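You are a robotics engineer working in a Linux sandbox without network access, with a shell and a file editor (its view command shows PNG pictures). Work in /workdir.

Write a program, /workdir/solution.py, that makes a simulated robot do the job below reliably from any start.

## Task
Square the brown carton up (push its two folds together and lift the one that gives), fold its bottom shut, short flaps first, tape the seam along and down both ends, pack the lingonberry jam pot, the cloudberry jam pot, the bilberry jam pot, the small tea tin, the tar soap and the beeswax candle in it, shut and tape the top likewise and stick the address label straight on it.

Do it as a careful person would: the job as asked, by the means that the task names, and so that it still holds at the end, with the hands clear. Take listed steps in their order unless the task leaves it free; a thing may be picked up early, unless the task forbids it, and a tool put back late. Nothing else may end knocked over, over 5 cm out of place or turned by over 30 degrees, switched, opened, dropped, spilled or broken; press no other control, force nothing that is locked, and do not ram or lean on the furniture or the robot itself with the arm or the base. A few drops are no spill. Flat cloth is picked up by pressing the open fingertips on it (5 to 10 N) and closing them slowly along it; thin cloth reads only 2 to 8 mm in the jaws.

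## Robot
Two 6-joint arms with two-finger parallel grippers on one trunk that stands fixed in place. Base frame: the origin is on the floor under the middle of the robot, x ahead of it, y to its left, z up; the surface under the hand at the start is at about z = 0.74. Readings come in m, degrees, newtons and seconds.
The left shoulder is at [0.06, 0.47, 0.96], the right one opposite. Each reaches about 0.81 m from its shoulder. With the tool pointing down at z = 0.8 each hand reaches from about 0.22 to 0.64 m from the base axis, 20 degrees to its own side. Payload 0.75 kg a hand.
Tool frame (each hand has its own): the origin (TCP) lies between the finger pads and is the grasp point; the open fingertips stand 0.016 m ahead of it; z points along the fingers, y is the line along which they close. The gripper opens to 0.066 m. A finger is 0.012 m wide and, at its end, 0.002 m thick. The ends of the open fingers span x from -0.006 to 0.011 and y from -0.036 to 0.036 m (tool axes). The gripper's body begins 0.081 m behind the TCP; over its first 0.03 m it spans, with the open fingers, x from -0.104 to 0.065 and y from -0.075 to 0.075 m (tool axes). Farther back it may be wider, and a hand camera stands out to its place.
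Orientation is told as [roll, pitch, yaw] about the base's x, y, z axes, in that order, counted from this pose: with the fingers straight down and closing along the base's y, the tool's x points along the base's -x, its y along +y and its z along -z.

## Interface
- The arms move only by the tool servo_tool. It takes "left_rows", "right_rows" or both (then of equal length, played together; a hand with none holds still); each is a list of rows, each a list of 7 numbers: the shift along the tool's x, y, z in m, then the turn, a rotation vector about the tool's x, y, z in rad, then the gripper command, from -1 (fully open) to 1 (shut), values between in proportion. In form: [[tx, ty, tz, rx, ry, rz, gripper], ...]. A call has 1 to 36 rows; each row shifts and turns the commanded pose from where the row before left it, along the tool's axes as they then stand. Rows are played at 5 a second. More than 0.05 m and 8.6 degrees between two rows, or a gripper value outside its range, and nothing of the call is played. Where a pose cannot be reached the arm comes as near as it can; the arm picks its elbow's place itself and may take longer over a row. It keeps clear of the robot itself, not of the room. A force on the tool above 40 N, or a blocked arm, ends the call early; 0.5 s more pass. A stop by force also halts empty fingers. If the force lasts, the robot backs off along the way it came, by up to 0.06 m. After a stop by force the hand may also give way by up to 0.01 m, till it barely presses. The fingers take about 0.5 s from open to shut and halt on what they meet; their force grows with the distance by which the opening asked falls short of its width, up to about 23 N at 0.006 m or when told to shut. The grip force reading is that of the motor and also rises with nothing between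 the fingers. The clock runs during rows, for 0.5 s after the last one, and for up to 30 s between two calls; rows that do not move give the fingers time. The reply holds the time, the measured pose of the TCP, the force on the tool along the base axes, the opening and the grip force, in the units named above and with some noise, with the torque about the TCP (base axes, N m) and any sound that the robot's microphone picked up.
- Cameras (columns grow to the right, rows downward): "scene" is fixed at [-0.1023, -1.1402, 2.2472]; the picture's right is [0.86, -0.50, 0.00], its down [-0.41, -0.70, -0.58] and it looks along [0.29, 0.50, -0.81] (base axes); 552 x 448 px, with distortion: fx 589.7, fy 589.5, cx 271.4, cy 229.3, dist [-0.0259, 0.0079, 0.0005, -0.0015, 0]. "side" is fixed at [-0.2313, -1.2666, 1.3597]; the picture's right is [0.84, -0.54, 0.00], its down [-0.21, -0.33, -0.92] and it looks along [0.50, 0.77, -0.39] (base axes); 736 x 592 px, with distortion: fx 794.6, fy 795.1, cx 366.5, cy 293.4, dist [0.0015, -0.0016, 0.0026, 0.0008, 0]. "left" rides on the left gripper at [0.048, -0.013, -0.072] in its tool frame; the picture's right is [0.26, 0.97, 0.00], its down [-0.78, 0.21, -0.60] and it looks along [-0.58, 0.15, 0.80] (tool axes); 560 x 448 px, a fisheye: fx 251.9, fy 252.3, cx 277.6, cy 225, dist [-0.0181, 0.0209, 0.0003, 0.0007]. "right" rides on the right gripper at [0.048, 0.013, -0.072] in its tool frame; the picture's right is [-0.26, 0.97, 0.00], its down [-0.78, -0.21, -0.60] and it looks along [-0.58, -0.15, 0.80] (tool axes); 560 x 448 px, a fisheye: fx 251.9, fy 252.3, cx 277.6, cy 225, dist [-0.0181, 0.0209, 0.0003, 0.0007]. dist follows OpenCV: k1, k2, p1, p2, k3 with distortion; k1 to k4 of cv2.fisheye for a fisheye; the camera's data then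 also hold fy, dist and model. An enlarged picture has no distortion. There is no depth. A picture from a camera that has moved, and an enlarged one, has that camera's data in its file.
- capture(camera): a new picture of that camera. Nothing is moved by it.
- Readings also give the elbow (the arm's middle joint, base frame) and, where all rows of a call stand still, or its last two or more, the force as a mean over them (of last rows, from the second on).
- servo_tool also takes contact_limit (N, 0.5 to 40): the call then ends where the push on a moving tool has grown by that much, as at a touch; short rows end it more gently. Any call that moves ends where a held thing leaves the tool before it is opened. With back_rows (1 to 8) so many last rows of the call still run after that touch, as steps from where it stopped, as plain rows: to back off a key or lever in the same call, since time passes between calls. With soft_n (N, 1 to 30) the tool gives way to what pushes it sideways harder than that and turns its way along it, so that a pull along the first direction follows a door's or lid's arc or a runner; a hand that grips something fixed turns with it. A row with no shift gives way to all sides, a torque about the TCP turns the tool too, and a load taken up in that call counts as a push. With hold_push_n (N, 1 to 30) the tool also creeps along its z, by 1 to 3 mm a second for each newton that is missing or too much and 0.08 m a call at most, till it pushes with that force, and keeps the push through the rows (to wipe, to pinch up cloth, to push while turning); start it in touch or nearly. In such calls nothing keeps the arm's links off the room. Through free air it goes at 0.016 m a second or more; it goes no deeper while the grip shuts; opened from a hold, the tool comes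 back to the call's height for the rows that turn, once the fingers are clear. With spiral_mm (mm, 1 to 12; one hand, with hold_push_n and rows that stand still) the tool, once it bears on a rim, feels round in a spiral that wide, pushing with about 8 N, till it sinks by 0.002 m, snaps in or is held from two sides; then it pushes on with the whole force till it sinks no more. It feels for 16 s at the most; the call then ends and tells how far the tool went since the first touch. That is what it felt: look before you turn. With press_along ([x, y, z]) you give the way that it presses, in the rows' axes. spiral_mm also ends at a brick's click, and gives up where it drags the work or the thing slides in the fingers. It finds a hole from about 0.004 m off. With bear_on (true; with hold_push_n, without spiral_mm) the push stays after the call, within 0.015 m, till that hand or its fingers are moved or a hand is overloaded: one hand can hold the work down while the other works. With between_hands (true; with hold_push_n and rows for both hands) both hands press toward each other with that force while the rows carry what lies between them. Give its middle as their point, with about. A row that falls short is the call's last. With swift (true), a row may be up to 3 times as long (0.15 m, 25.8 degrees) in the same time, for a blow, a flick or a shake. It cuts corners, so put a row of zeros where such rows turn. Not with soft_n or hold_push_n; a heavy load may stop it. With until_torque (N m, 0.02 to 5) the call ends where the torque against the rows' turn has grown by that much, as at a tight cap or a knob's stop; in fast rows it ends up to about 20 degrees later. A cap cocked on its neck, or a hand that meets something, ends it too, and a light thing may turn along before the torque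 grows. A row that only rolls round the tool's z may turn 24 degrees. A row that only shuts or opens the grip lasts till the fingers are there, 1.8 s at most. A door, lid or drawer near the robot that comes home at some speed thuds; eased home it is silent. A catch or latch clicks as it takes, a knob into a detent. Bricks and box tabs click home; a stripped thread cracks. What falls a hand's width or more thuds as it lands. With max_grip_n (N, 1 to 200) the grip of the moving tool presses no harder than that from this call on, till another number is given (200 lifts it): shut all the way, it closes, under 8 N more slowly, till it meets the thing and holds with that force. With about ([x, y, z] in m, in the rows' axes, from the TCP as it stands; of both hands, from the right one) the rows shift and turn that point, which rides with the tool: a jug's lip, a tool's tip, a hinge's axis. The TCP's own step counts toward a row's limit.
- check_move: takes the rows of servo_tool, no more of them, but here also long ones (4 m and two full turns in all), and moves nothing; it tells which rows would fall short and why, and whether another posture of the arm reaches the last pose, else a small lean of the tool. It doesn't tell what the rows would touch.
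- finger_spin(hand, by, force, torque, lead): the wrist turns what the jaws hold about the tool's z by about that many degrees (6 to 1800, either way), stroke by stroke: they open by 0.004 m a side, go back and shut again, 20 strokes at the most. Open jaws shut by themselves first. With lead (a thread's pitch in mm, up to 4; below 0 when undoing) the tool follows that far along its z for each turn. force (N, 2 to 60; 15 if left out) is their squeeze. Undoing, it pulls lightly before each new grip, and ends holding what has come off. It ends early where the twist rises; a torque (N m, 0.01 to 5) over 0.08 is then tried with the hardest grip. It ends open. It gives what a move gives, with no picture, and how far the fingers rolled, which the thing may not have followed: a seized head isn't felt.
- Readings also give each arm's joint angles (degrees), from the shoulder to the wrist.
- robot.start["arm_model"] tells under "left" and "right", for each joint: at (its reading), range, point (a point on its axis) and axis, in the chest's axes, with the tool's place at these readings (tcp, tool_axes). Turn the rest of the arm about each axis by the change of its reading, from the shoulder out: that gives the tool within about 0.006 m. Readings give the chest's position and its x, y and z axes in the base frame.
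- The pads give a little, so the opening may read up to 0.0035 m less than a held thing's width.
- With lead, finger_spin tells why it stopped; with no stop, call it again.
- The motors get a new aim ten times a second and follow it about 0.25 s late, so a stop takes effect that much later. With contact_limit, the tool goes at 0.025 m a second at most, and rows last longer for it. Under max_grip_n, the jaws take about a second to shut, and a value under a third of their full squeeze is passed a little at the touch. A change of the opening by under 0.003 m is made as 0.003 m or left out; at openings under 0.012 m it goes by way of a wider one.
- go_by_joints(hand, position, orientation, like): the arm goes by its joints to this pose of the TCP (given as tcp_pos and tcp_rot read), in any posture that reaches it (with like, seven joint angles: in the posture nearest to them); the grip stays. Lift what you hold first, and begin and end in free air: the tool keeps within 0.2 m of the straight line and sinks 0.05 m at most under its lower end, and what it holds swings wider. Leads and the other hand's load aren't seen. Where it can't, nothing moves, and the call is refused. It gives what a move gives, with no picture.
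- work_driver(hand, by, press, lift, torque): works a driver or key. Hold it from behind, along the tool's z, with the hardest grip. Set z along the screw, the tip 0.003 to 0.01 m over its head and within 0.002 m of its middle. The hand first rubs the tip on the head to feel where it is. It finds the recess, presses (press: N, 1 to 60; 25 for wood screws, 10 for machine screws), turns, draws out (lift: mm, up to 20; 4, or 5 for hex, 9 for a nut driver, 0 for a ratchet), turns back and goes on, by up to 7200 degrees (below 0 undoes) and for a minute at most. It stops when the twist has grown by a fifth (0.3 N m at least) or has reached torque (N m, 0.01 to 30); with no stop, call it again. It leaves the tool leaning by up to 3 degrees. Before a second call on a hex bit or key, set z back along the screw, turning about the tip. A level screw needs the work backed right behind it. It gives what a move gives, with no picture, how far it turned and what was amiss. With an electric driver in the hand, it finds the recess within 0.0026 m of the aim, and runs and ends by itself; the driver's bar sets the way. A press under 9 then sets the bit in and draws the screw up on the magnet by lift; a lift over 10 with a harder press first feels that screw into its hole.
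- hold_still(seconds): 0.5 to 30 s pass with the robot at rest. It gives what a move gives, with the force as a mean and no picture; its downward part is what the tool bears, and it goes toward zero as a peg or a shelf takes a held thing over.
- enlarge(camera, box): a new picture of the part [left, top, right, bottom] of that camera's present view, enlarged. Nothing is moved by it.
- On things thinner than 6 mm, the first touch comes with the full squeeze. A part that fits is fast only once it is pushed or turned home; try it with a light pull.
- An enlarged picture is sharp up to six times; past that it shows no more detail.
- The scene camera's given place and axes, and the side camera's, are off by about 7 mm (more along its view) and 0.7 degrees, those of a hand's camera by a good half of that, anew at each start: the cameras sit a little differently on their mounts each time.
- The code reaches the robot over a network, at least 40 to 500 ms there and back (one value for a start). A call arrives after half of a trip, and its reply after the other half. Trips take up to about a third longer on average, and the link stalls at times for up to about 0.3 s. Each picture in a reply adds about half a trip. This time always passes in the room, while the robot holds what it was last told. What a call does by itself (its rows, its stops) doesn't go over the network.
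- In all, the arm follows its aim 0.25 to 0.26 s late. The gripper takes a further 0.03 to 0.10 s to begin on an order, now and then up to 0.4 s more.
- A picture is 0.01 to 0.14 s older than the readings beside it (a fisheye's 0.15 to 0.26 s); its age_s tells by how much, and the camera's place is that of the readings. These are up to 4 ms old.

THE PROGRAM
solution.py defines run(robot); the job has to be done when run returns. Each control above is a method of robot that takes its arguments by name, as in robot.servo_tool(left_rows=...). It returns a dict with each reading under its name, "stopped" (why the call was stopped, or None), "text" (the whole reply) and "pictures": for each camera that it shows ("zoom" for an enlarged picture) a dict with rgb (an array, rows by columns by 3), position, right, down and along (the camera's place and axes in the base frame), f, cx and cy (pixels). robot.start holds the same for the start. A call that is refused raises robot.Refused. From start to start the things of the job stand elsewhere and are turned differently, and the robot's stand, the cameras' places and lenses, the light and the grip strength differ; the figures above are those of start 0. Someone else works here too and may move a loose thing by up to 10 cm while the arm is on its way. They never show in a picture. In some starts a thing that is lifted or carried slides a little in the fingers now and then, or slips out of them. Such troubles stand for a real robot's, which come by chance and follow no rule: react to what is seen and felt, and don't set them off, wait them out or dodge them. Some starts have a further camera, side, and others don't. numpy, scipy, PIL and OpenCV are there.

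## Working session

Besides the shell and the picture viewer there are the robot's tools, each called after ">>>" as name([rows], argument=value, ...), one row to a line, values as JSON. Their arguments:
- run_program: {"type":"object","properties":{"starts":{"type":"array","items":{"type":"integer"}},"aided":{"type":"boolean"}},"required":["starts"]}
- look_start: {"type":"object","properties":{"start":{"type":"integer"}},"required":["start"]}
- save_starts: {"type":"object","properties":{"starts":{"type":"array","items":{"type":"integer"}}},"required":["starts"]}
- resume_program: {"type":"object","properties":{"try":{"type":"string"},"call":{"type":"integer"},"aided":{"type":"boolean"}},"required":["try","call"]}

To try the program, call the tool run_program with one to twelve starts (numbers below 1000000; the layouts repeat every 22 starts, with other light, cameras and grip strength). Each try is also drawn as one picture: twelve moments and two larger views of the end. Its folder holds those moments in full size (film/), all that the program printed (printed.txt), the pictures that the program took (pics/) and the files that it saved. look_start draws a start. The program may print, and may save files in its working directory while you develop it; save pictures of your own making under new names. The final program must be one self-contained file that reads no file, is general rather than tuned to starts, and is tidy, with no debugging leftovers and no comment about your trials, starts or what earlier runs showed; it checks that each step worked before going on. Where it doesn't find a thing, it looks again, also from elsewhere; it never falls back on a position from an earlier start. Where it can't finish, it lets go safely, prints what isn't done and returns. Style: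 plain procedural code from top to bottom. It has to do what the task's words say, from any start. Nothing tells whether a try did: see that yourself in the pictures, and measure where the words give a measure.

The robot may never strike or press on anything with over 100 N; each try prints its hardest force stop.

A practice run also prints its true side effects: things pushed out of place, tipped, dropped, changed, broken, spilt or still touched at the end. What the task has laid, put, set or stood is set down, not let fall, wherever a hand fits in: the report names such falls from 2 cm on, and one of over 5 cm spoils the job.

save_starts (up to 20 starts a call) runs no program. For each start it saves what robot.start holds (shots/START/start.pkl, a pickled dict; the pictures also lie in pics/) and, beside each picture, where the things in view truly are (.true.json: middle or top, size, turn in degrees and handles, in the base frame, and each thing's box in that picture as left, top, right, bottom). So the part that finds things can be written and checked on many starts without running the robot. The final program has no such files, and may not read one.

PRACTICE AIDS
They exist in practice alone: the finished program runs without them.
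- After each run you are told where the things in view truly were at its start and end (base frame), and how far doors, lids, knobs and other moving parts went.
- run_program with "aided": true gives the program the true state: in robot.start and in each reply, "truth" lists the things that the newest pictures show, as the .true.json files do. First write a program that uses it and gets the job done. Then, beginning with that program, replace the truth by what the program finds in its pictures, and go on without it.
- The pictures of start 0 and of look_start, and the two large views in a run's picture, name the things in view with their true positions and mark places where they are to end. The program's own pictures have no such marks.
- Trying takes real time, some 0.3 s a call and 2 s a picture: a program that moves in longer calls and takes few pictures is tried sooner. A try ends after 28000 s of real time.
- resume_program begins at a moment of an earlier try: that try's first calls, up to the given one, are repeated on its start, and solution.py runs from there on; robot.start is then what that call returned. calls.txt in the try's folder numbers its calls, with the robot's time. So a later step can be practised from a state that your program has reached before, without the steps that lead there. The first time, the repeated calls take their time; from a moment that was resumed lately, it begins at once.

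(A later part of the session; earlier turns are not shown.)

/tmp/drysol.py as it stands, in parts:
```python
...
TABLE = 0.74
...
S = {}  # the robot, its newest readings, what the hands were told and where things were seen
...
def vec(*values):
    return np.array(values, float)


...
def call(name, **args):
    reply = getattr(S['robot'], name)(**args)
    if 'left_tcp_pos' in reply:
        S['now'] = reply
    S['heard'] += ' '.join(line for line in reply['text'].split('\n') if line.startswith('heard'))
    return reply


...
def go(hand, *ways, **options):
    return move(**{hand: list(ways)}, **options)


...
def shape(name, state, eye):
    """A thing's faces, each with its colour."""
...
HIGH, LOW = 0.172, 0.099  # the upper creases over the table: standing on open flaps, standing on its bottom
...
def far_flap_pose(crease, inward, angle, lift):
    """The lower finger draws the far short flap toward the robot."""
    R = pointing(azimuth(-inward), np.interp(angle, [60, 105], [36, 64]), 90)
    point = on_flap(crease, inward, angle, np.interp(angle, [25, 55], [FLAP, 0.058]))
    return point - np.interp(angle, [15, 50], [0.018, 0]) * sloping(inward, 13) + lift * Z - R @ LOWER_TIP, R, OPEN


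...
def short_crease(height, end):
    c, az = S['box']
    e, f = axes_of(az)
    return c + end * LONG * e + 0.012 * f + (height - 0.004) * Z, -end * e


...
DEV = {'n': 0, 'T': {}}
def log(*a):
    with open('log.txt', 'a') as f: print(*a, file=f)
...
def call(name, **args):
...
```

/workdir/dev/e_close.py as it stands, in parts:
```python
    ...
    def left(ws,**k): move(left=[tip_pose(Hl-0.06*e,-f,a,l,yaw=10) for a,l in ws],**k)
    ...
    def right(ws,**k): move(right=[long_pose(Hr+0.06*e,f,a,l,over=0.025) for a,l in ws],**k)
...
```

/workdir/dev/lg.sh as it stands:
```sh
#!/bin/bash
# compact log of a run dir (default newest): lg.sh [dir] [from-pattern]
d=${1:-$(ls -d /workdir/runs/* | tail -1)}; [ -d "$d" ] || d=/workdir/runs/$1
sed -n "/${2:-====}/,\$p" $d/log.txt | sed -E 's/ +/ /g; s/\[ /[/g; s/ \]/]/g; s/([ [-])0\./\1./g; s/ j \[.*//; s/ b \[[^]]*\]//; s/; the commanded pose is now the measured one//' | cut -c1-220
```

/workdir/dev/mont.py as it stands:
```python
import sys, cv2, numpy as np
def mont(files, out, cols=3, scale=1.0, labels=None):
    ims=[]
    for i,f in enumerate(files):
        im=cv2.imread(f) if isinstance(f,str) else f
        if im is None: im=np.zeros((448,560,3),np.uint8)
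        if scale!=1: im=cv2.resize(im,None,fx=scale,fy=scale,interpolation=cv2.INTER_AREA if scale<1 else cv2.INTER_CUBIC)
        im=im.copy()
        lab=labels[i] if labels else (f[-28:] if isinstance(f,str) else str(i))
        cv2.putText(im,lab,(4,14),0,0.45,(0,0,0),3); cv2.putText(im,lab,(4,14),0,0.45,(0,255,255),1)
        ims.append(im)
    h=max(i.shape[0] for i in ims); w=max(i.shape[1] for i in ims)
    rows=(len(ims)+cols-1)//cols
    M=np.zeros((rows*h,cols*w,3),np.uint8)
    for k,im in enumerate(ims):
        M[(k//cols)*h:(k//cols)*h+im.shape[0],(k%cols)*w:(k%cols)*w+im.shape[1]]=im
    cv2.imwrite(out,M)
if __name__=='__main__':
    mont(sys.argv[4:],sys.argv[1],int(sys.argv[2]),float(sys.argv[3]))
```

```bash
cd /workdir; for d in runs/09[2-9]_start* runs/10*_start*; do [ -f $d/log.txt ] && grep -A1 "left the tool" $d/log.txt | grep -v "^--" | sed -E 's/ +/ /g; s/\[ /[/g; s/ e \[.*//; s/.*stopped in (row [0-9]+).*/\1/' | paste - - | sed "s|^|${d:5} |" | cut -c1-120; done
```

```text
092_start18 row 8	[50] t104 carry:1079 r p [0.33 0.111 0.898]
093_start26 row 8	[76] t150 carry:1134 r p [0.43 0.045 0.9 ]
093_start26 row 4	[469] t1047 carry:1134 r p [0.243 -0.634 0.836]
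093_start26 row 5	[483] t1073 carry:1136 r p [0.255 -0.628 0.943]
093_start32 row 4	[434] t923 carry:1134 r p [0.311 -0.835 0.826]
093_start37 row 8	[461] t930 carry:1136 r p [0.352 -0.023 0.99 ]
095_start47 row 5	[487] t868 carry:1148 r p [0.353 -0.028 0.926]
095_start48 row 8	[76] t133 carry:1146 r p [0.432 0.048 0.899]
099_start66 row 5	[51] t100 carry:1152 l p [0.526 0.112 0.827]
099_start66 row 8	[600] t1062 carry:1150 r p [0.465 -0.879 0.879]
099_start67 row 5	[463] t835 carry:1152 r p [0.314 -0.934 0.932]
099_start70 row 7	[124] t250 carry:1150 r p [0.413 -0.064 0.895]
099_start71 row 6	[62] t119 carry:1150 r p [0.443 -0.057 0.849]
099_start71 row 4	[485] t853 carry:1152 r p [0.363 -0.672 0.93 ]
099_start74 row 9	[435] t821 carry:1152 l p [0.358 -0.014 0.828]
100_start81 row 1	[508] t1033 carry:1166 r p [0.427 -0.763 0.828]
100_start86 row 11	[241] t449 take_gun:1919 r p [0.43 -0.67 0.851]
101_start84 row 5	[436] t803 carry:1170 r p [0.394 -0.024 0.937]
101_start84 row 14	[480] t882 carry:1170 r p [0.441 -0.155 0.966]
101_start87 row 4	[434] t822 carry:1168 r p [0.306 -0.738 0.832]
101_start87 row 4	[494] t934 carry:1168 r p [0.364 -0.023 0.822]
101_start87 row 6	[554] t1047 carry:1170 r p [0.348 -0.807 0.93 ]
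101_start87 row 5	[584] t1102 carry:1170 r p [0.305 -0.946 0.915]
101_start90 row 6	[89] t185 carry:1168 r p [0.341 -0.116 0.877]
102_start102 row 4	[51] t107 carry:1168 l p [0.491 0.112 0.823]
102_start103 row 6	[78] t148 carry:1168 r p [0.465 -0.107 0.884]
102_start103 row 4	[535] t982 carry:1168 l p [0.517 0.108 0.791]
102_start84 row 8	[50] t94 carry:1168 r p [0.333 0.112 0.899]
102_start90 row 13	[345] t727 tape_seam:2124 r p [0.351 -0.328 1.067]
102_start97 row 5	[494] t936 carry:1170 r p [0.34 -0.783 0.925]
102_start99 row 6	[76] t156 carry:1168 r p [0.45 0.041 0.865]
102_start99 row 4	[487] t925 carry:1170 r p [0.353 -0.021 0.904]
102_start99 row 5	[722] t1416 tape_seam:2124 r p [0.39 -0.374 1.038]
```

```bash
cd /workdir; python3 - <<'E'
import cv2,glob
ims=[]
for r in ('102_start90','102_start99','102_start101'):
    im=cv2.imread(f'runs/{r}/film.png'); print(im.shape)
    h,w=im.shape[:2]; ims.append(im[int(h*0.62):,:w//2])
cv2.imwrite('v/m.png',cv2.resize(cv2.hconcat(ims),None,fx=0.8,fy=0.8,interpolation=cv2.INTER_AREA))
E
```

```text
(1000, 1280, 3)
(1000, 1280, 3)
(1000, 1280, 3)
```

View /workdir/v/m.png

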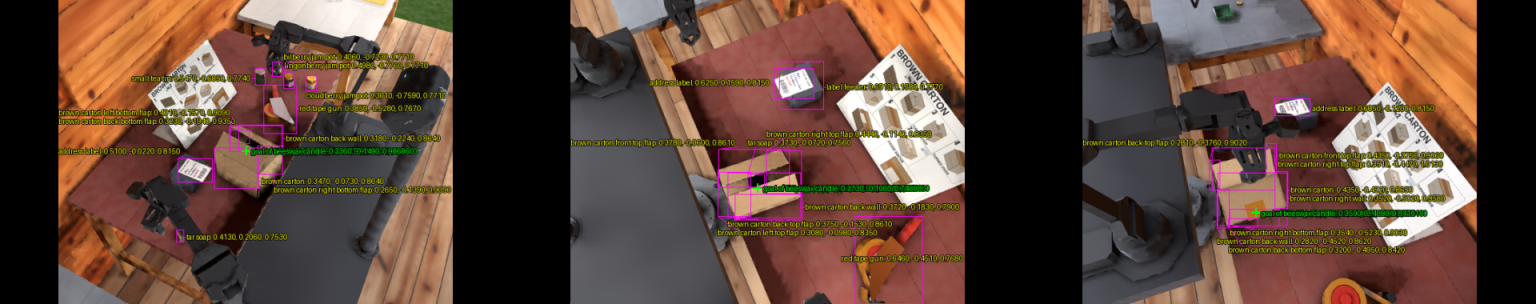

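```bash
cd /workdir; ls runs/102_start101/p66* | grep png; ls runs/098_start66/pics | tail -8; python3 - <<'E'
import cv2,glob
a=[cv2.imread(f) for f in sorted(glob.glob('/workdir/runs/102_start101/p66*right.png'))]+[cv2.imread(f) for f in sorted(glob.glob('/workdir/runs/102_start101/p66*left.png'))[:1]]
cv2.imwrite('/workdir/v/m.png',cv2.hconcat(a[:3]))
E
```

```text
runs/102_start101/p663_shut_top_left.png
runs/102_start101/p665_shut_top_right.png
runs/102_start101/p666_shut_top_left.png
runs/102_start101/p668_shut_top_right.png
604_left.json
604_left.png
606_right.json
606_right.png
607_left.json
607_left.png
609_right.json
609_right.png
```

View /workdir/v/m.png

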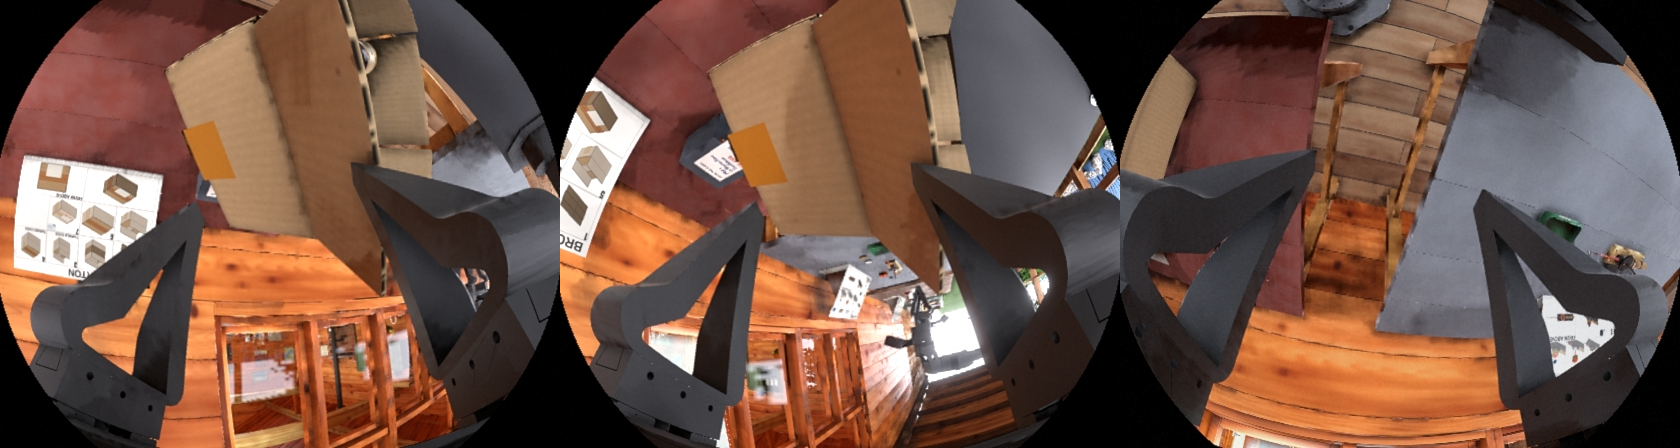

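```bash
cd /workdir; cat dev/mk.py; cat dev/ALL; sed -n '1,200p' dev/aid.py | cut -c1-200 | head -130
```

```text
# mk.py 'stage;stage' [run call] : builds solution.py = src/*.py + dev/aid.py + dev/x.py ; mk.py final : src only, dev calls stripped
import sys,glob,os,re,pickle,json
src='\n\n'.join(open(f).read() for f in sorted(glob.glob('/workdir/src/*.py')))
if sys.argv[1]!='final':
    res=None
    if len(sys.argv)>2:
        d,=glob.glob(f'/workdir/runs/{sys.argv[2] if chr(95) in sys.argv[2] else sys.argv[2]+chr(42)}'); n=int(sys.argv[3])
        k=max(k for k in (int(f.split('_')[-1][:-3]) for f in glob.glob(d+'/state_*.pk')) if k<=n); s,dev=pickle.load(open(f'{d}/state_{k}.pk','rb'))
        if k<n:
            P=[(int(os.path.basename(f).split('_')[0][1:]),f) for f in glob.glob(d+'/p[0-9]*.json')]; P=sorted(p for p in P if k<p[0]<=n+int(os.environ.get('AHEAD',0)))
            if P: s.update({a:pickle.loads(bytes.fromhex(b)) for a,b in json.load(open(P[-1][1]))['S'].items()})
            dev['n']=n; dev['sync']=True
        res=pickle.dumps((s,dev)); print(d,k,n)
    src+=open('/workdir/dev/aid.py').read()+'\n'+open('/workdir/dev/x.py').read()+open('/workdir/dev/exp.py').read()+f"\nSTAGES={sys.argv[1].split(';')!r}\nRESUME={res!r}\nPEEK={os.environ.get('PEEK','')!r}\n"
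else:
    src=re.sub(r'(?m)^ *(log|peek\w*)\(.*\)\n','',src)
open(os.environ.get('OUT','/workdir/solution.py'),'w').write(src)
survey;clear_work_area;square_up;stand_up;shut_flaps;tape_seam;turn_over;pack;shut_top;tape_seam;stick_label
# ================= development wrapper (not part of the final program)
import pickle, json, time, sys, traceback
DEV = {'n': 0, 'T': {}}
def log(*a):
    with open('log.txt', 'a') as f: print(*a, file=f)
_call = call
def call(name, **args):
    DEV['n'] += 1
    try: r = _call(name, **args)
    except Exception as e:
        log(f"[{DEV['n']}] {name} REFUSED", e); raise
    if r.get('truth'):
        DEV['last'] = {t['name'].replace('brown carton ', ''): dict(t, n=DEV['n']) for t in r['truth']}
        if r.get('pictures'): DEV['T'].update(DEV['last'])
    for c, p in r.get('pictures', {}).items():
        f = f"p{DEV['n']:03d}_{DEV.get('stage')}_{args.get('camera')}"
        cv2.imwrite(f + '.png', p['rgb'][..., ::-1])
        d = {k: (v.tolist() if hasattr(v, 'tolist') else v) for k, v in p.items() if k != 'rgb'}
        d['S'] = {k: pickle.dumps(S[k]).hex() for k in ('offsets', 'box', 'flaps', 'crease', 'carton', 'goods', 'gun', 'label', 'wall angle', 'toppled', 'gun in hand', 'cant', 'doubt') if k in S}
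        d['truth'] = r.get('truth'); d['now'] = {k: np.asarray(v).tolist() for k, v in S['now'].items() if k.startswith(HANDS)}
        json.dump(d, open(f + '.json', 'w'))
    extra = [l[:150] for l in r['text'].split('\n') if not l.startswith(('t:', 'left_', 'right_', 'chest', 'left joints allow', 'right joints allow', 'stops so far'))]
    if extra and name not in ('capture', 'enlarge'): log(f"[{DEV['n']}] !!", extra)
    return r
def show(h, tag=''):
    r = S['now']; p, R = tool(h); a = S['aim'][h]
    log(f"[{DEV['n']}] t{r['t']:.0f} {tag} {h[0]} p", p.round(3), 'e', ((p - a[0]) * 1000).round().astype(int), np.degrees(rotvec_of(R @ a[1].T)).round().astype(int), 'b', (S['bias'][h][:3] * 1000).ro
        'F', np.round(r[h + '_force']).astype(int), 'gap %.0f' % (gap(h) * 1000), 'j', joints(h).round().astype(int))
def where():
    return '/'.join(f'{f.name}:{f.lineno}' for f in traceback.extract_stack()[:-2] if f.name not in ('go', 'shift', 'set_grip', '<lambda>'))[-34:].split('/')[-1]
_move, _travel = move, travel
def move(left=None, right=None, **k):
    for h, w in zip(HANDS, (left, right)):
        if w:
            e = ease_along(h, joints(h), [S['aim'][h]] + list(w))
            if e < 0: log('   LOW EASE %.0f' % e, h, where())
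    ok = _move(left, right, **k)
    for h, w in zip(HANDS, (left, right)):
        if w: show(h, where())
    return ok
def travel(h, *ways):
    e = best_posture(h, ways)[0]
    if e < 0: log('   LOW EASE (travel) %.0f' % e, h, where())
    _travel(h, *ways); show(h, 'T ' + where())
_detour = detour
def detour(*a):
    r = _detour(*a)
    if any(r): log('   detour', a[0], r)
    return r
def snap(P, size=0.4, cams=('side',)):
    for c in cams:
        if c not in DEV['cams']: c = 'scene'
        p = DEV['cams'][c]; d = np.asarray(P) - p['position']; z = d @ p['along']
        u = p['cx'] + p['f'] * (d @ p['right']) / z; v = p['cy'] + p['f'] * (d @ p['down']) / z; k = p['f'] * size / z / 2
        W, H = (736, 592) if c == 'side' else (552, 448)
        u, v = np.clip(u, 20, W - 20), np.clip(v, 20, H - 20)
        call('enlarge', camera=c, box=[int(max(0, u - k * 1.2)), int(max(0, v - k)), int(min(W, u + k * 1.2)), int(min(H, v + k))])
    T = DEV.get('last', {}); b = T.get('brown carton', {})
    log('  @%d' % DEV['n'], ' '.join(''.join(w[0] for w in k.split()[:2]).replace('bw', 'K').replace('lw', 'L').replace('rw', 'R') + '=%.0f' % t['now'] for k, t in sorted(T.items()) if 'now' in t), b.
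def run(robot):
    begin(robot)
    if RESUME:
        s, d = pickle.loads(RESUME); S.update(s); DEV.update(d)
        if DEV.pop('sync',0):
            S['now']=robot.start
            for h in HANDS: reset_aim(h,tool(h),read_tool(h)); S['grip'][h]=OPEN if gap(h)>0.06 else SHUT
    else:
        DEV['cams'] = {k: {a: b for a, b in v.items() if a != 'rgb'} for k, v in robot.start['pictures'].items()}
        DEV['T'] = {t['name'].replace('brown carton ', ''): t for t in robot.start.get('truth') or []}
    for name in STAGES:
        DEV['stage'] = name.split('(')[0]; log('==== ', name, DEV['n'], 't%.0f' % S['now']['t'], time.strftime('%H:%M:%S'))
        try: eval(name if '(' in name else name + '()')
        except (GiveUp, robot.Refused) as e:
            log('GAVE UP', e); print('GAVE UP', name, e); break
        except Exception:
            log(traceback.format_exc()); print(traceback.format_exc()[-600:]); break
        s = {k: v for k, v in S.items() if k != 'robot'}; s['now'] = {k: v for k, v in s['now'].items() if k != 'pictures'}
        pickle.dump((s, DEV), open(f"state_{DEV['n']}.pk", 'wb'))
    if STAGES[-1] == 'stick_label' and 'goods' in S:
        try: let_go()
        except Exception: log(traceback.format_exc())
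    log('==== end', DEV['n'], 't%.0f' % S['now']['t'], time.strftime('%H:%M:%S'))
```

```bash
cd /workdir; cat dev/exp.py | head -5; cat > dev/exp.py <<'E'

def zoom():
    call('enlarge', camera='right', box=[250, 60, 470, 236])
    T=DEV.get('last',{}); log('   flap', {k:round(t['now']) for k,t in T.items() if 'top flap' in k and 'now' in t}, T.get('inside',{}).get('top'))
def exp(cuts):
    S['box']=(vec(.373,-.11,TABLE),-5.836)
    steps = [(0, 0.06), (0, 0.015)] + [(a, np.interp(a, [30, 60], [-0.013, -0.007])) for a in range(0, 101, 10)]
    steps += [(80, 0.005), (60, 0.02), (55, 0.12)]
    path = [far_flap_pose(*short_crease(LOW, 1), *step) for step in steps]
    zoom()
    for a,b in zip(cuts,cuts[1:]):
        go('right', *path[a:b], speed=0.04 if a<13 else 0.08); log('  step',steps[b-1]); zoom()
E
python3 dev/mk.py 'exp([2,13,14,15,16])' 102_start101 660; grep -n "box \[" runs/102_start101/log.txt | tail -3 | cut -c1-120
```

```text
/workdir/runs/102_start101 629 660
763:   box [ 0.373 -0.11  -5.836 92.858  2.391  0.019 -0.482  5.163] 0.96
770:   box [  0.279  -0.011 -17.923  99.117  45.024 -14.696 -18.633  63.942] 0.24
772:   box [  0.487  -0.162  14.115  83.199  18.423  47.561 -15.598  47.593] 0.17
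```

>>> resume_program(try="102_start101", call=660, aided=true)

```text
start 101: the program ran to its end; ended at 1238 s after 9 calls; force stops 0; side effects: none; picture: runs/103_start101/film.png
truly, at the start (base frame, m): brown carton middle [0.45, -0.375, 0.742], turned -90.0 degrees; lingonberry jam pot middle [0.498, -0.055, 0.771], turned 158.0 degrees; brown carton inside top [0.408, -0.375, 0.818], turned -90.0 degrees; cloudberry jam pot middle [0.388, 0.056, 0.771], turned -103.0 degrees; bilberry jam pot middle [0.495, 0.042, 0.771], turned -72.0 degrees; small tea tin middle [0.546, -0.231, 0.774], turned -142.0 degrees; tar soap middle [0.39, -0.226, 0.753], turned 114.0 degrees; beeswax candle middle [0.315, 0.055, 0.769], turned 166.0 degrees; address label middle [0.605, -0.12, 0.815], turned -90.0 degrees; brown carton left bottom flap middle [0.368, -0.345, 0.748], turned to 0.0 degrees (shut 90.0, open 0.0); brown carton front bottom flap middle [0.364, -0.375, 0.742], turned to 0.0 degrees (shut 90.0, open 0.0); brown carton back bottom flap middle [0.364, -0.525, 0.751], turned to 0.0 degrees (shut 90.0, open 0.0); brown carton left wall middle [0.45, -0.345, 0.748], turned to 2.0 degrees (shut 90.0, open 0.0); brown carton right bottom flap middle [0.368, -0.555, 0.744], turned to -0.0 degrees (shut 90.0, open 0.0); label feeder middle [0.631, -0.12, 0.777], turned -90.0 degrees; brown carton back wall middle [0.45, -0.525, 0.751], turned to 178.0 degrees (shut 90.0, open 0.0)
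truly, at the end (base frame, m): brown carton middle [0.383, -0.031, 0.79], turned -5.0 degrees; lingonberry jam pot middle [0.44, -0.152, 0.779], turned 56.0 degrees; brown carton inside top [0.376, -0.108, 0.748], turned -5.0 degrees; cloudberry jam pot middle [0.302, -0.137, 0.779], turned -123.0 degrees; bilberry jam pot middle [0.452, -0.081, 0.779], turned -33.0 degrees; small tea tin middle [0.304, -0.067, 0.781], turned -96.0 degrees; tar soap middle [0.382, -0.073, 0.756], turned -95.0 degrees; beeswax candle middle [0.374, -0.144, 0.772], turned 100.0 degrees; address label middle [0.605, -0.12, 0.815], turned -90.0 degrees; brown carton right top flap middle [0.455, -0.116, 0.856], turned to 54.9 degrees (shut 90.0, open 0.0); brown carton front top flap middle [0.383, -0.031, 0.876], turned to -1.1 degrees (shut 90.0, open 0.0); brown carton back top flap middle [0.377, -0.185, 0.876], turned to 0.2 degrees (shut 90.0, open 0.0); brown carton left top flap middle [0.273, -0.1, 0.872], turned to 0.0 degrees (shut 90.0, open 0.0); brown carton right wall middle [0.486, -0.117, 0.79], turned to 87.4 degrees (shut 90.0, open 0.0); brown carton back wall middle [0.377, -0.185, 0.79], turned to 92.6 degrees (shut 90.0, open 0.0); brown carton right bottom flap middle [0.448, -0.115, 0.745], turned to 89.7 degrees (shut 90.0, open 0.0)
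truly, parts that move: brown carton left bottom flap turns from 90 (shut) to 0 (open) degrees: 0 at the start, 0 to 107.5 on the way, 89.7 at the end; brown carton front bottom flap turns from 90 (shut) to 0 (open) degrees: 0 at the start, -1.5 to 90.3 on the way, 90 at the end; brown carton back bottom flap turns from 90 (shut) to 0 (open) degrees: 0 at the start, -6.4 to 90.3 on the way, 90 at the end; brown carton left wall turns from 90 (shut) to 0 (open) degrees: 2 at the start, 2 to 102.4 on the way, 87.4 at the end; brown carton right bottom flap turns from 90 (shut) to 0 (open) degrees: -0 at the start, -0 to 110.2 on the way, 89.7 at the end; brown carton back wall turns from 90 (shut) to 0 (open) degrees: 178 at the start, 45 to 178 on the way, 92.6 at the end; brown carton right wall turns from 90 (shut) to 0 (open) degrees: 2 at the start, 2 to 135 on the way, 87.4 at the end; brown carton right top flap turns from 90 (shut) to 0 (open) degrees: -0 at the start, -0 to 105.5 on the way, 54.9 at the end
```

```bash
cd /workdir; bash dev/lg.sh 103_start101 | cut -c1-170; python3 dev/mont.py v/m.png 5 0.55 runs/103_start101/p6*right.png
```

```text
==== exp([2,13,14,15,16]) 660 t1225 02:46:17
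 flap {'right top flap': 0, 'front top flap': -1, 'back top flap': 0} [.372, -.111, .748]
[662] t1231 exp:2618 r p [.449 -.104 .851] e [2 -1 0] [0 -1 0] F [-6 -9 4] gap 65
 step (100, np.float64(-.007))
 flap {'right top flap': 106, 'front top flap': -1, 'back top flap': 0} [.376, -.108, .748]
[664] t1233 exp:2618 r p [.441 -.102 .876] e [1 1 -11] [-1 1 0] F [7 8 -2] gap 66
 step (80, .005)
 flap {'right top flap': 85, 'front top flap': -1, 'back top flap': 0} [.376, -.108, .748]
[666] t1235 exp:2618 r p [.441 -.101 .909] e [1 2 -15] [-1 1 0] F [7 11 -4] gap 66
 step (60, .02)
 flap {'right top flap': 60, 'front top flap': -1, 'back top flap': 0, 'left top flap': 0} [.376, -.108, .748]
[668] t1237 exp:2618 r p [.442 -.1 1.009] e [-1 3 -19] [-2 1 0] F [1 1 -6] gap 66
 step (55, .12)
 flap {'right top flap': 55, 'front top flap': -1, 'back top flap': 0, 'left top flap': 0} [.376, -.108, .748]
==== end 669 t1237 02:46:37
```

View /workdir/v/m.png

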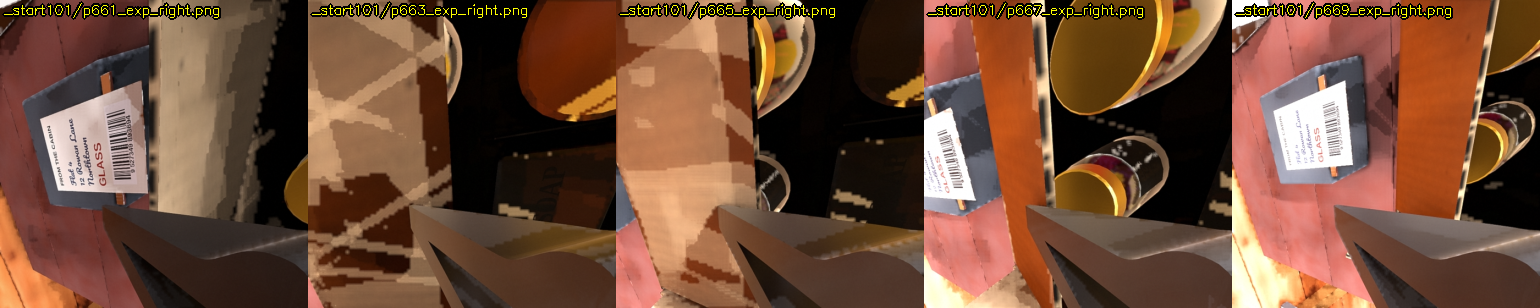

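```bash
cd /workdir && wc -l src/*.py && cat src/e_tape.py
```

```text
   324 src/a_motion.py
   315 src/b_see.py
   339 src/b_zfind.py
   415 src/c_goods.py
   494 src/d_carton.py
   260 src/e_tape.py
    89 src/f_flip.py
   156 src/g_label.py
    41 src/z_run.py
  2433 total
# ---------------------------------------------------------------- taping

GUN_GRIP, GUN_ROLLER = vec(-0.054, -0.0175, -0.008), vec(0.1455, -0.0535, -0.031)  # in the gun's axes, from its middle
GUN_HEIGHT = 0.029
GUN_IN_HAND = pointing(0, 52, 180)  # the gun swivels in the fingers till its handle rests on the gripper


def gun_grasp(pitch, twist=0):
    middle, az = S['gun']
    return middle + GUN_HEIGHT * Z + turn(Z, az) @ GUN_GRIP, pointing(az + twist, pitch, 180)


def easiest_gun_path(pitch):
    """The way down to the gun's handle, turned as little as the wrist allows."""
    grips = [gun_grasp(pitch, twist) for twist in (0, -2, 2, -4, 4, -6, 6, -8, 8)]
    paths = [[in_reach('right', raised(grip, 0.16)), raised(grip, 0.08), grip] for grip in grips]
    return max(paths, key=lambda path: min(best_posture('right', path)[0], 1))


def holding_gun():
    return S['grip']['right'] == SHUT and 0.014 < gap('right') < 0.03


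def take_gun():
    """Lift the gun by its handle. Should it slip out, it is taken anew and later put back where it lay first."""
    home = None
    for _ in range(6):
        path = easiest_gun_path(85)
        travel('right', (*path[0], OPEN), *path[1:])
        if not still_there('right', 'gun'):
            continue
        home, grasp = home or S['gun'], easiest_gun_path(85)[2]
        go('right', raised(grasp, 0.05))
        trim('right')
        if go('right', grasp, speed=0.08):
            set_grip('right', SHUT, rest=5)
        if holding_gun() and go('right', in_reach('right', raised(grasp, 0.1)), speed=0.05, rest=0):
            go('right', in_reach('right', raised(grasp, 0.24), 0.565), speed=0.1)
        if holding_gun():
            S['gun'], S['gun in hand'] = home, True
            return
        go('right', (*in_reach('right', raised(grasp, 0.16)), OPEN), rest=5)
    raise GiveUp('the tape gun could not be taken')


def swing_gun(pose):
    """Carry the gun to a pose by turning the wrist's joints evenly, which keeps the gun hanging."""
    for _ in range(3):
        start, q0 = S['aim']['right'], joints('right')
        q1 = min(postures('right', *pose[:2])[1], key=lambda q: abs(q[4] - q0[4]))
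        w0, w1 = (p - WRIST_TO_TCP * R[:, 2] for p, R, *_ in (start, pose))
        ways = []
        for s in np.linspace(0.1, 0.9, 9):
            w, q = w0 + s * (w1 - w0), q0 + s * (q1 - q0)
            R = pose_of('right', np.r_[postures('right', w - WRIST_TO_TCP * Z, STRAIGHT_DOWN)[1][0][:3], q[3:]])[1]
            ways.append((w + WRIST_TO_TCP * R[:, 2], R))
        if go('right', *ways, pose, speed=0.15, rate=32):
            return
    raise GiveUp('the tape gun could not be carried')


def put_gun_back():
    path = easiest_gun_path(75)
    swing_gun(in_reach('right', raised(path[2], 0.22), 0.565))
    go('right', path[1], speed=0.08)
    trim('right', free=Z)
    go('right', raised(path[2], 0.01), speed=0.05)
    set_grip('right', OPEN)
    lift_off('right', 0.15)
    S['gun in hand'] = False


def roller_pose(along, across, up, lean):
    """The hand's pose that has the roller's middle at a place over the seam, with the gun leaning back by lean."""
    c, az = S['box']
    e, f = axes_of(az)
    x, y = sloping(e, lean - 90), sloping(e, lean)
    G = turn(e, S['cant']) @ np.c_[x, y, np.cross(x, y)]
    roller = c + along * e + across * f + (S['crease'] + 0.002 + up) * Z
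    return roller + G @ (GUN_GRIP - GUN_ROLLER), G @ GUN_IN_HAND


def roller_place():
    """Where the readings put the roller: along the seam, left of it and over the lid."""
    (p, R), (c, az) = tool('right'), S['box']
    return (p + R @ GUN_IN_HAND.T @ (GUN_ROLLER - GUN_GRIP) - c - (S['crease'] + 0.002) * Z) @ turn(Z, az)


def settle_gun(pose, times=2, speed=0.05):
    for _ in range(times):
        if go('right', pose, speed=speed, rate=20):
            trim('right')


def ripped():
    """How often tape was heard to come off the roll since the last asking."""
    count, S['heard'] = S['heard'].count('rip'), ''
    return count


def press_on_wall(side, left, up, lean, steps):
    """Push the roller against an end wall, left of the seam, and draw it to the right till the tape takes.

    The gun gives in the fingers, so the push goes on for some steps after the hand has begun to lag."""
    e, lags, touched = heading(S['box'][1]), [], 0
    settle_gun(roller_pose(side * (LONG + 0.036), left, up, lean))
    free_bias = S['bias']['right'].copy()
    peek_roller()
    ripped()
    for along in side * np.arange(LONG + 0.024, LONG - 0.05, -0.005):
        stopped = not go('right', roller_pose(along, left, up, lean), speed=0.03)
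        if ripped():
            return True
        lags.append(side * (tool('right')[0] - S['aim']['right'][0]) @ e)
        touched += bool(touched or lags[-1] > min(lags) + 0.0035)
        if stopped or touched > steps or (not touched and side * along < LONG - 0.022):
            break
        trim('right', free=e, gain=0.6)
    peek_roller()
    for across in left - 0.007 * np.arange(1, 7) if touched and not stopped else ():
        stopped = not go('right', roller_pose(along, across, up, lean), speed=0.03)
        if ripped():
            return True
        if stopped:
            break
    peek_roller()
    S['bias']['right'] = free_bias
    go('right', roller_pose(side * (LONG + 0.04), roller_place()[1], up, lean), speed=0.05)
    return False


def tape_wall(side, left, lean):
    """A gun that has swivelled in the fingers has its roller farther right than the readings say."""
    for farther, up, steps in ((0, -0.016, 5), (0.032, -0.014, 6), (0.06, -0.016, 6), (0.004, -0.023, 7), (0.036, -0.023, 7),
                               (0.004, -0.006, 7), (0.05, -0.006, 7)):
        if not holding_gun():
            break
        taken = press_on_wall(side, left + farther, up + 0.004 * (side < 0), lean, steps)
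        peek_roller()
        log('wall', side, taken, lean, farther)
        if taken:
            return
    raise GiveUp('the tape does not take on an end wall')


def find_seam(along, left, push):
    """Press the roller on the lid, left of the seam, and draw it to the right till the tape takes.

    Pressed and drawn to the left, the gun would swivel in the fingers."""
    f = heading(S['box'][1] + 90)
    for onward, farther in ((0, 0), (0.005, 0.025), (0.011, 0.005), (0.011, 0.05)):
        settle_gun(roller_pose(along - onward, left + farther, 0.03, 10))
        ripped()
        press_down('right', push, 0 * Z, rest=10)
        peek_roller()
        sunk = min(roller_place()[2] - 0.008, -0.002)
        for step in range(11 if holding_gun() else 0):
            press_down('right', push, -0.005 * f)
            if ripped():
                log('   top found', step, (roller_place() * 1000).round())
                return
            if roller_place()[2] < sunk:  # it has rolled over the box's end
                along *= 0.78
                break
        let_up('right', 0.03)
    raise GiveUp('the tape does not take on the seam')


def roll_along(to, push):
    """Roll over the lid with a steady push till the tape has taken at to. Where it doesn't, seek the seam anew."""
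    e = heading(S['box'][1])
    for _ in range(6):
        press_down('right', push, 0 * Z, rest=6)
        along, left, level = roller_place()
        taken, up, track = along, level, [1, along]
        while along > taken - 0.032 and not (along < -0.085 and up < level - 0.007):
            press_down('right', push, -0.012 * e, speed=0.04)
            (along, across, up), count = roller_place(), ripped()
            log('   top at', (roller_place() * 1000).round(), count)
            taken, left = (along, across) if count else (taken, left)
            if taken < to:
                return
            track.append(along)
            if along > track[-3] - 0.008:  # something is in its way
                break
            trim('right', free=e, gain=0.4)
        if taken < to + 0.012:
            return
        peek_roller()
        let_up('right', 0.03)
        find_seam(max(taken - 0.025, -0.096), left + 0.02, push)
        if roller_place()[0] < to:
            return
    raise GiveUp('the tape does not take all along the seam')


def cut_tape():
    """Tip the gun forward on the near wall till its blade cuts, and draw it away."""
    wall, across, up = roller_place()
    for off in (0.007, 0.001, -0.005):
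        go('right', *[roller_pose(wall - off - out, across, up - 0.012, lean) for lean, out in ((45, 0), (32, 0), (24, 0.002), (16, 0.001))],
           roller_pose(wall - 0.04, across, -0.03, 25), speed=0.04, rate=15)
        log('cut low', 'snap' in S['heard'])
        go('right', roller_pose(wall - 0.04, across, 0.07, 15), speed=0.06, rate=20)
        log('cut', 'snap' in S['heard'])
        if 'snap' in S['heard']:
            return
        go('right', roller_pose(wall - 0.04, across, up - 0.012, 45), speed=0.06, rate=20)
    raise GiveUp('the tape is not cut')


def shows_tape(height):
    """Look whether there is tape over the box's middle at that height."""
    c, az = S['box']
    view = look_at('right', c + height / 2 * Z, az + 45, 60, 0.34)
    points = c + height * Z + grid(np.arange(-0.06, 0.061, 0.01), np.arange(-0.06, 0.061, 0.005)) @ axes_of(az)
    return pixels(in_sight(view, 'orange'), project(view, points)).mean() > 0.12


def tape_seam():
    """Tape up the far wall, along the seam and down the near wall, while the left hand keeps the flaps down."""
    height, f = S['crease'], heading(S['box'][1] + 90)
    take_gun()
    S['cant'] = 0
    swing_gun(roller_pose(0.04, -0.24, 0.08, 10))
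    # A gun that has not swivelled by its weight does so as it meets the box's right wall.
    go('right', roller_pose(0.04, -0.24, -0.045, 10), roller_pose(0.04, -0.15, -0.045, 10), speed=0.1)
    trim('right')
    go('right', roller_pose(0.04, -0.12, -0.045, 10), speed=0.05)
    peek_roller()
    go('right', roller_pose(0.04, -0.135, -0.03, 10), roller_pose(0.04, -0.135, 0.07, 10), speed=0.1, rest=0)
    lean = next(a for a in range(8, 60) if postures('right', *roller_pose(LONG + 0.02, 0, -0.02, a))[0] < 0.563)
    go('right', roller_pose(LONG + 0.02, -0.04, 0.07, lean + 8))
    settle_gun(roller_pose(LONG + 0.036, 0.008, 0.04, lean + 6), times=1, speed=0.1)
    tape_wall(1, 0.008, lean)
    wall, across, _ = roller_place()
    log('wall at', wall - LONG, across)
    go('right', roller_pose(wall + 0.012, across, 0, 15), roller_pose(wall + 0.006, across, 0.034, 12), speed=0.04, rate=15)
    find_seam(0.082, across + 0.005, 4)
    peek_roller()
    roll_along(0.028, 4)
    peek_roller()
    move_hold(height, -0.04, -0.052)
    roll_along(-0.086, 3)
    peek_roller()
    along, across, _ = roller_place()
    let_up('right', 0.045)
    move_hold(height, -0.015, 0.005)
    go('right', roller_pose(along - 0.03, across, 0.04, 10), speed=0.05)
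    S['cant'] = -8  # keeps the wrist from straightening during the cut
    settle_gun(roller_pose(-LONG - 0.036, across + 0.012, 0.03, 61), times=1)
    tape_wall(-1, across + 0.012, 61)
    cut_tape()
    let_up('left', 0.08)
    shift('left', 0.05 * Z + 0.1 * f)
    go('right', roller_pose(-0.05, -0.2, 0.07, 10))
    put_gun_back()
    find_box(**ALL_SHUT)
    if max(S['flaps']['left'], S['flaps']['right']) < 65 or not shows_tape(height):
        raise GiveUp('the tape does not hold the flaps down')
```

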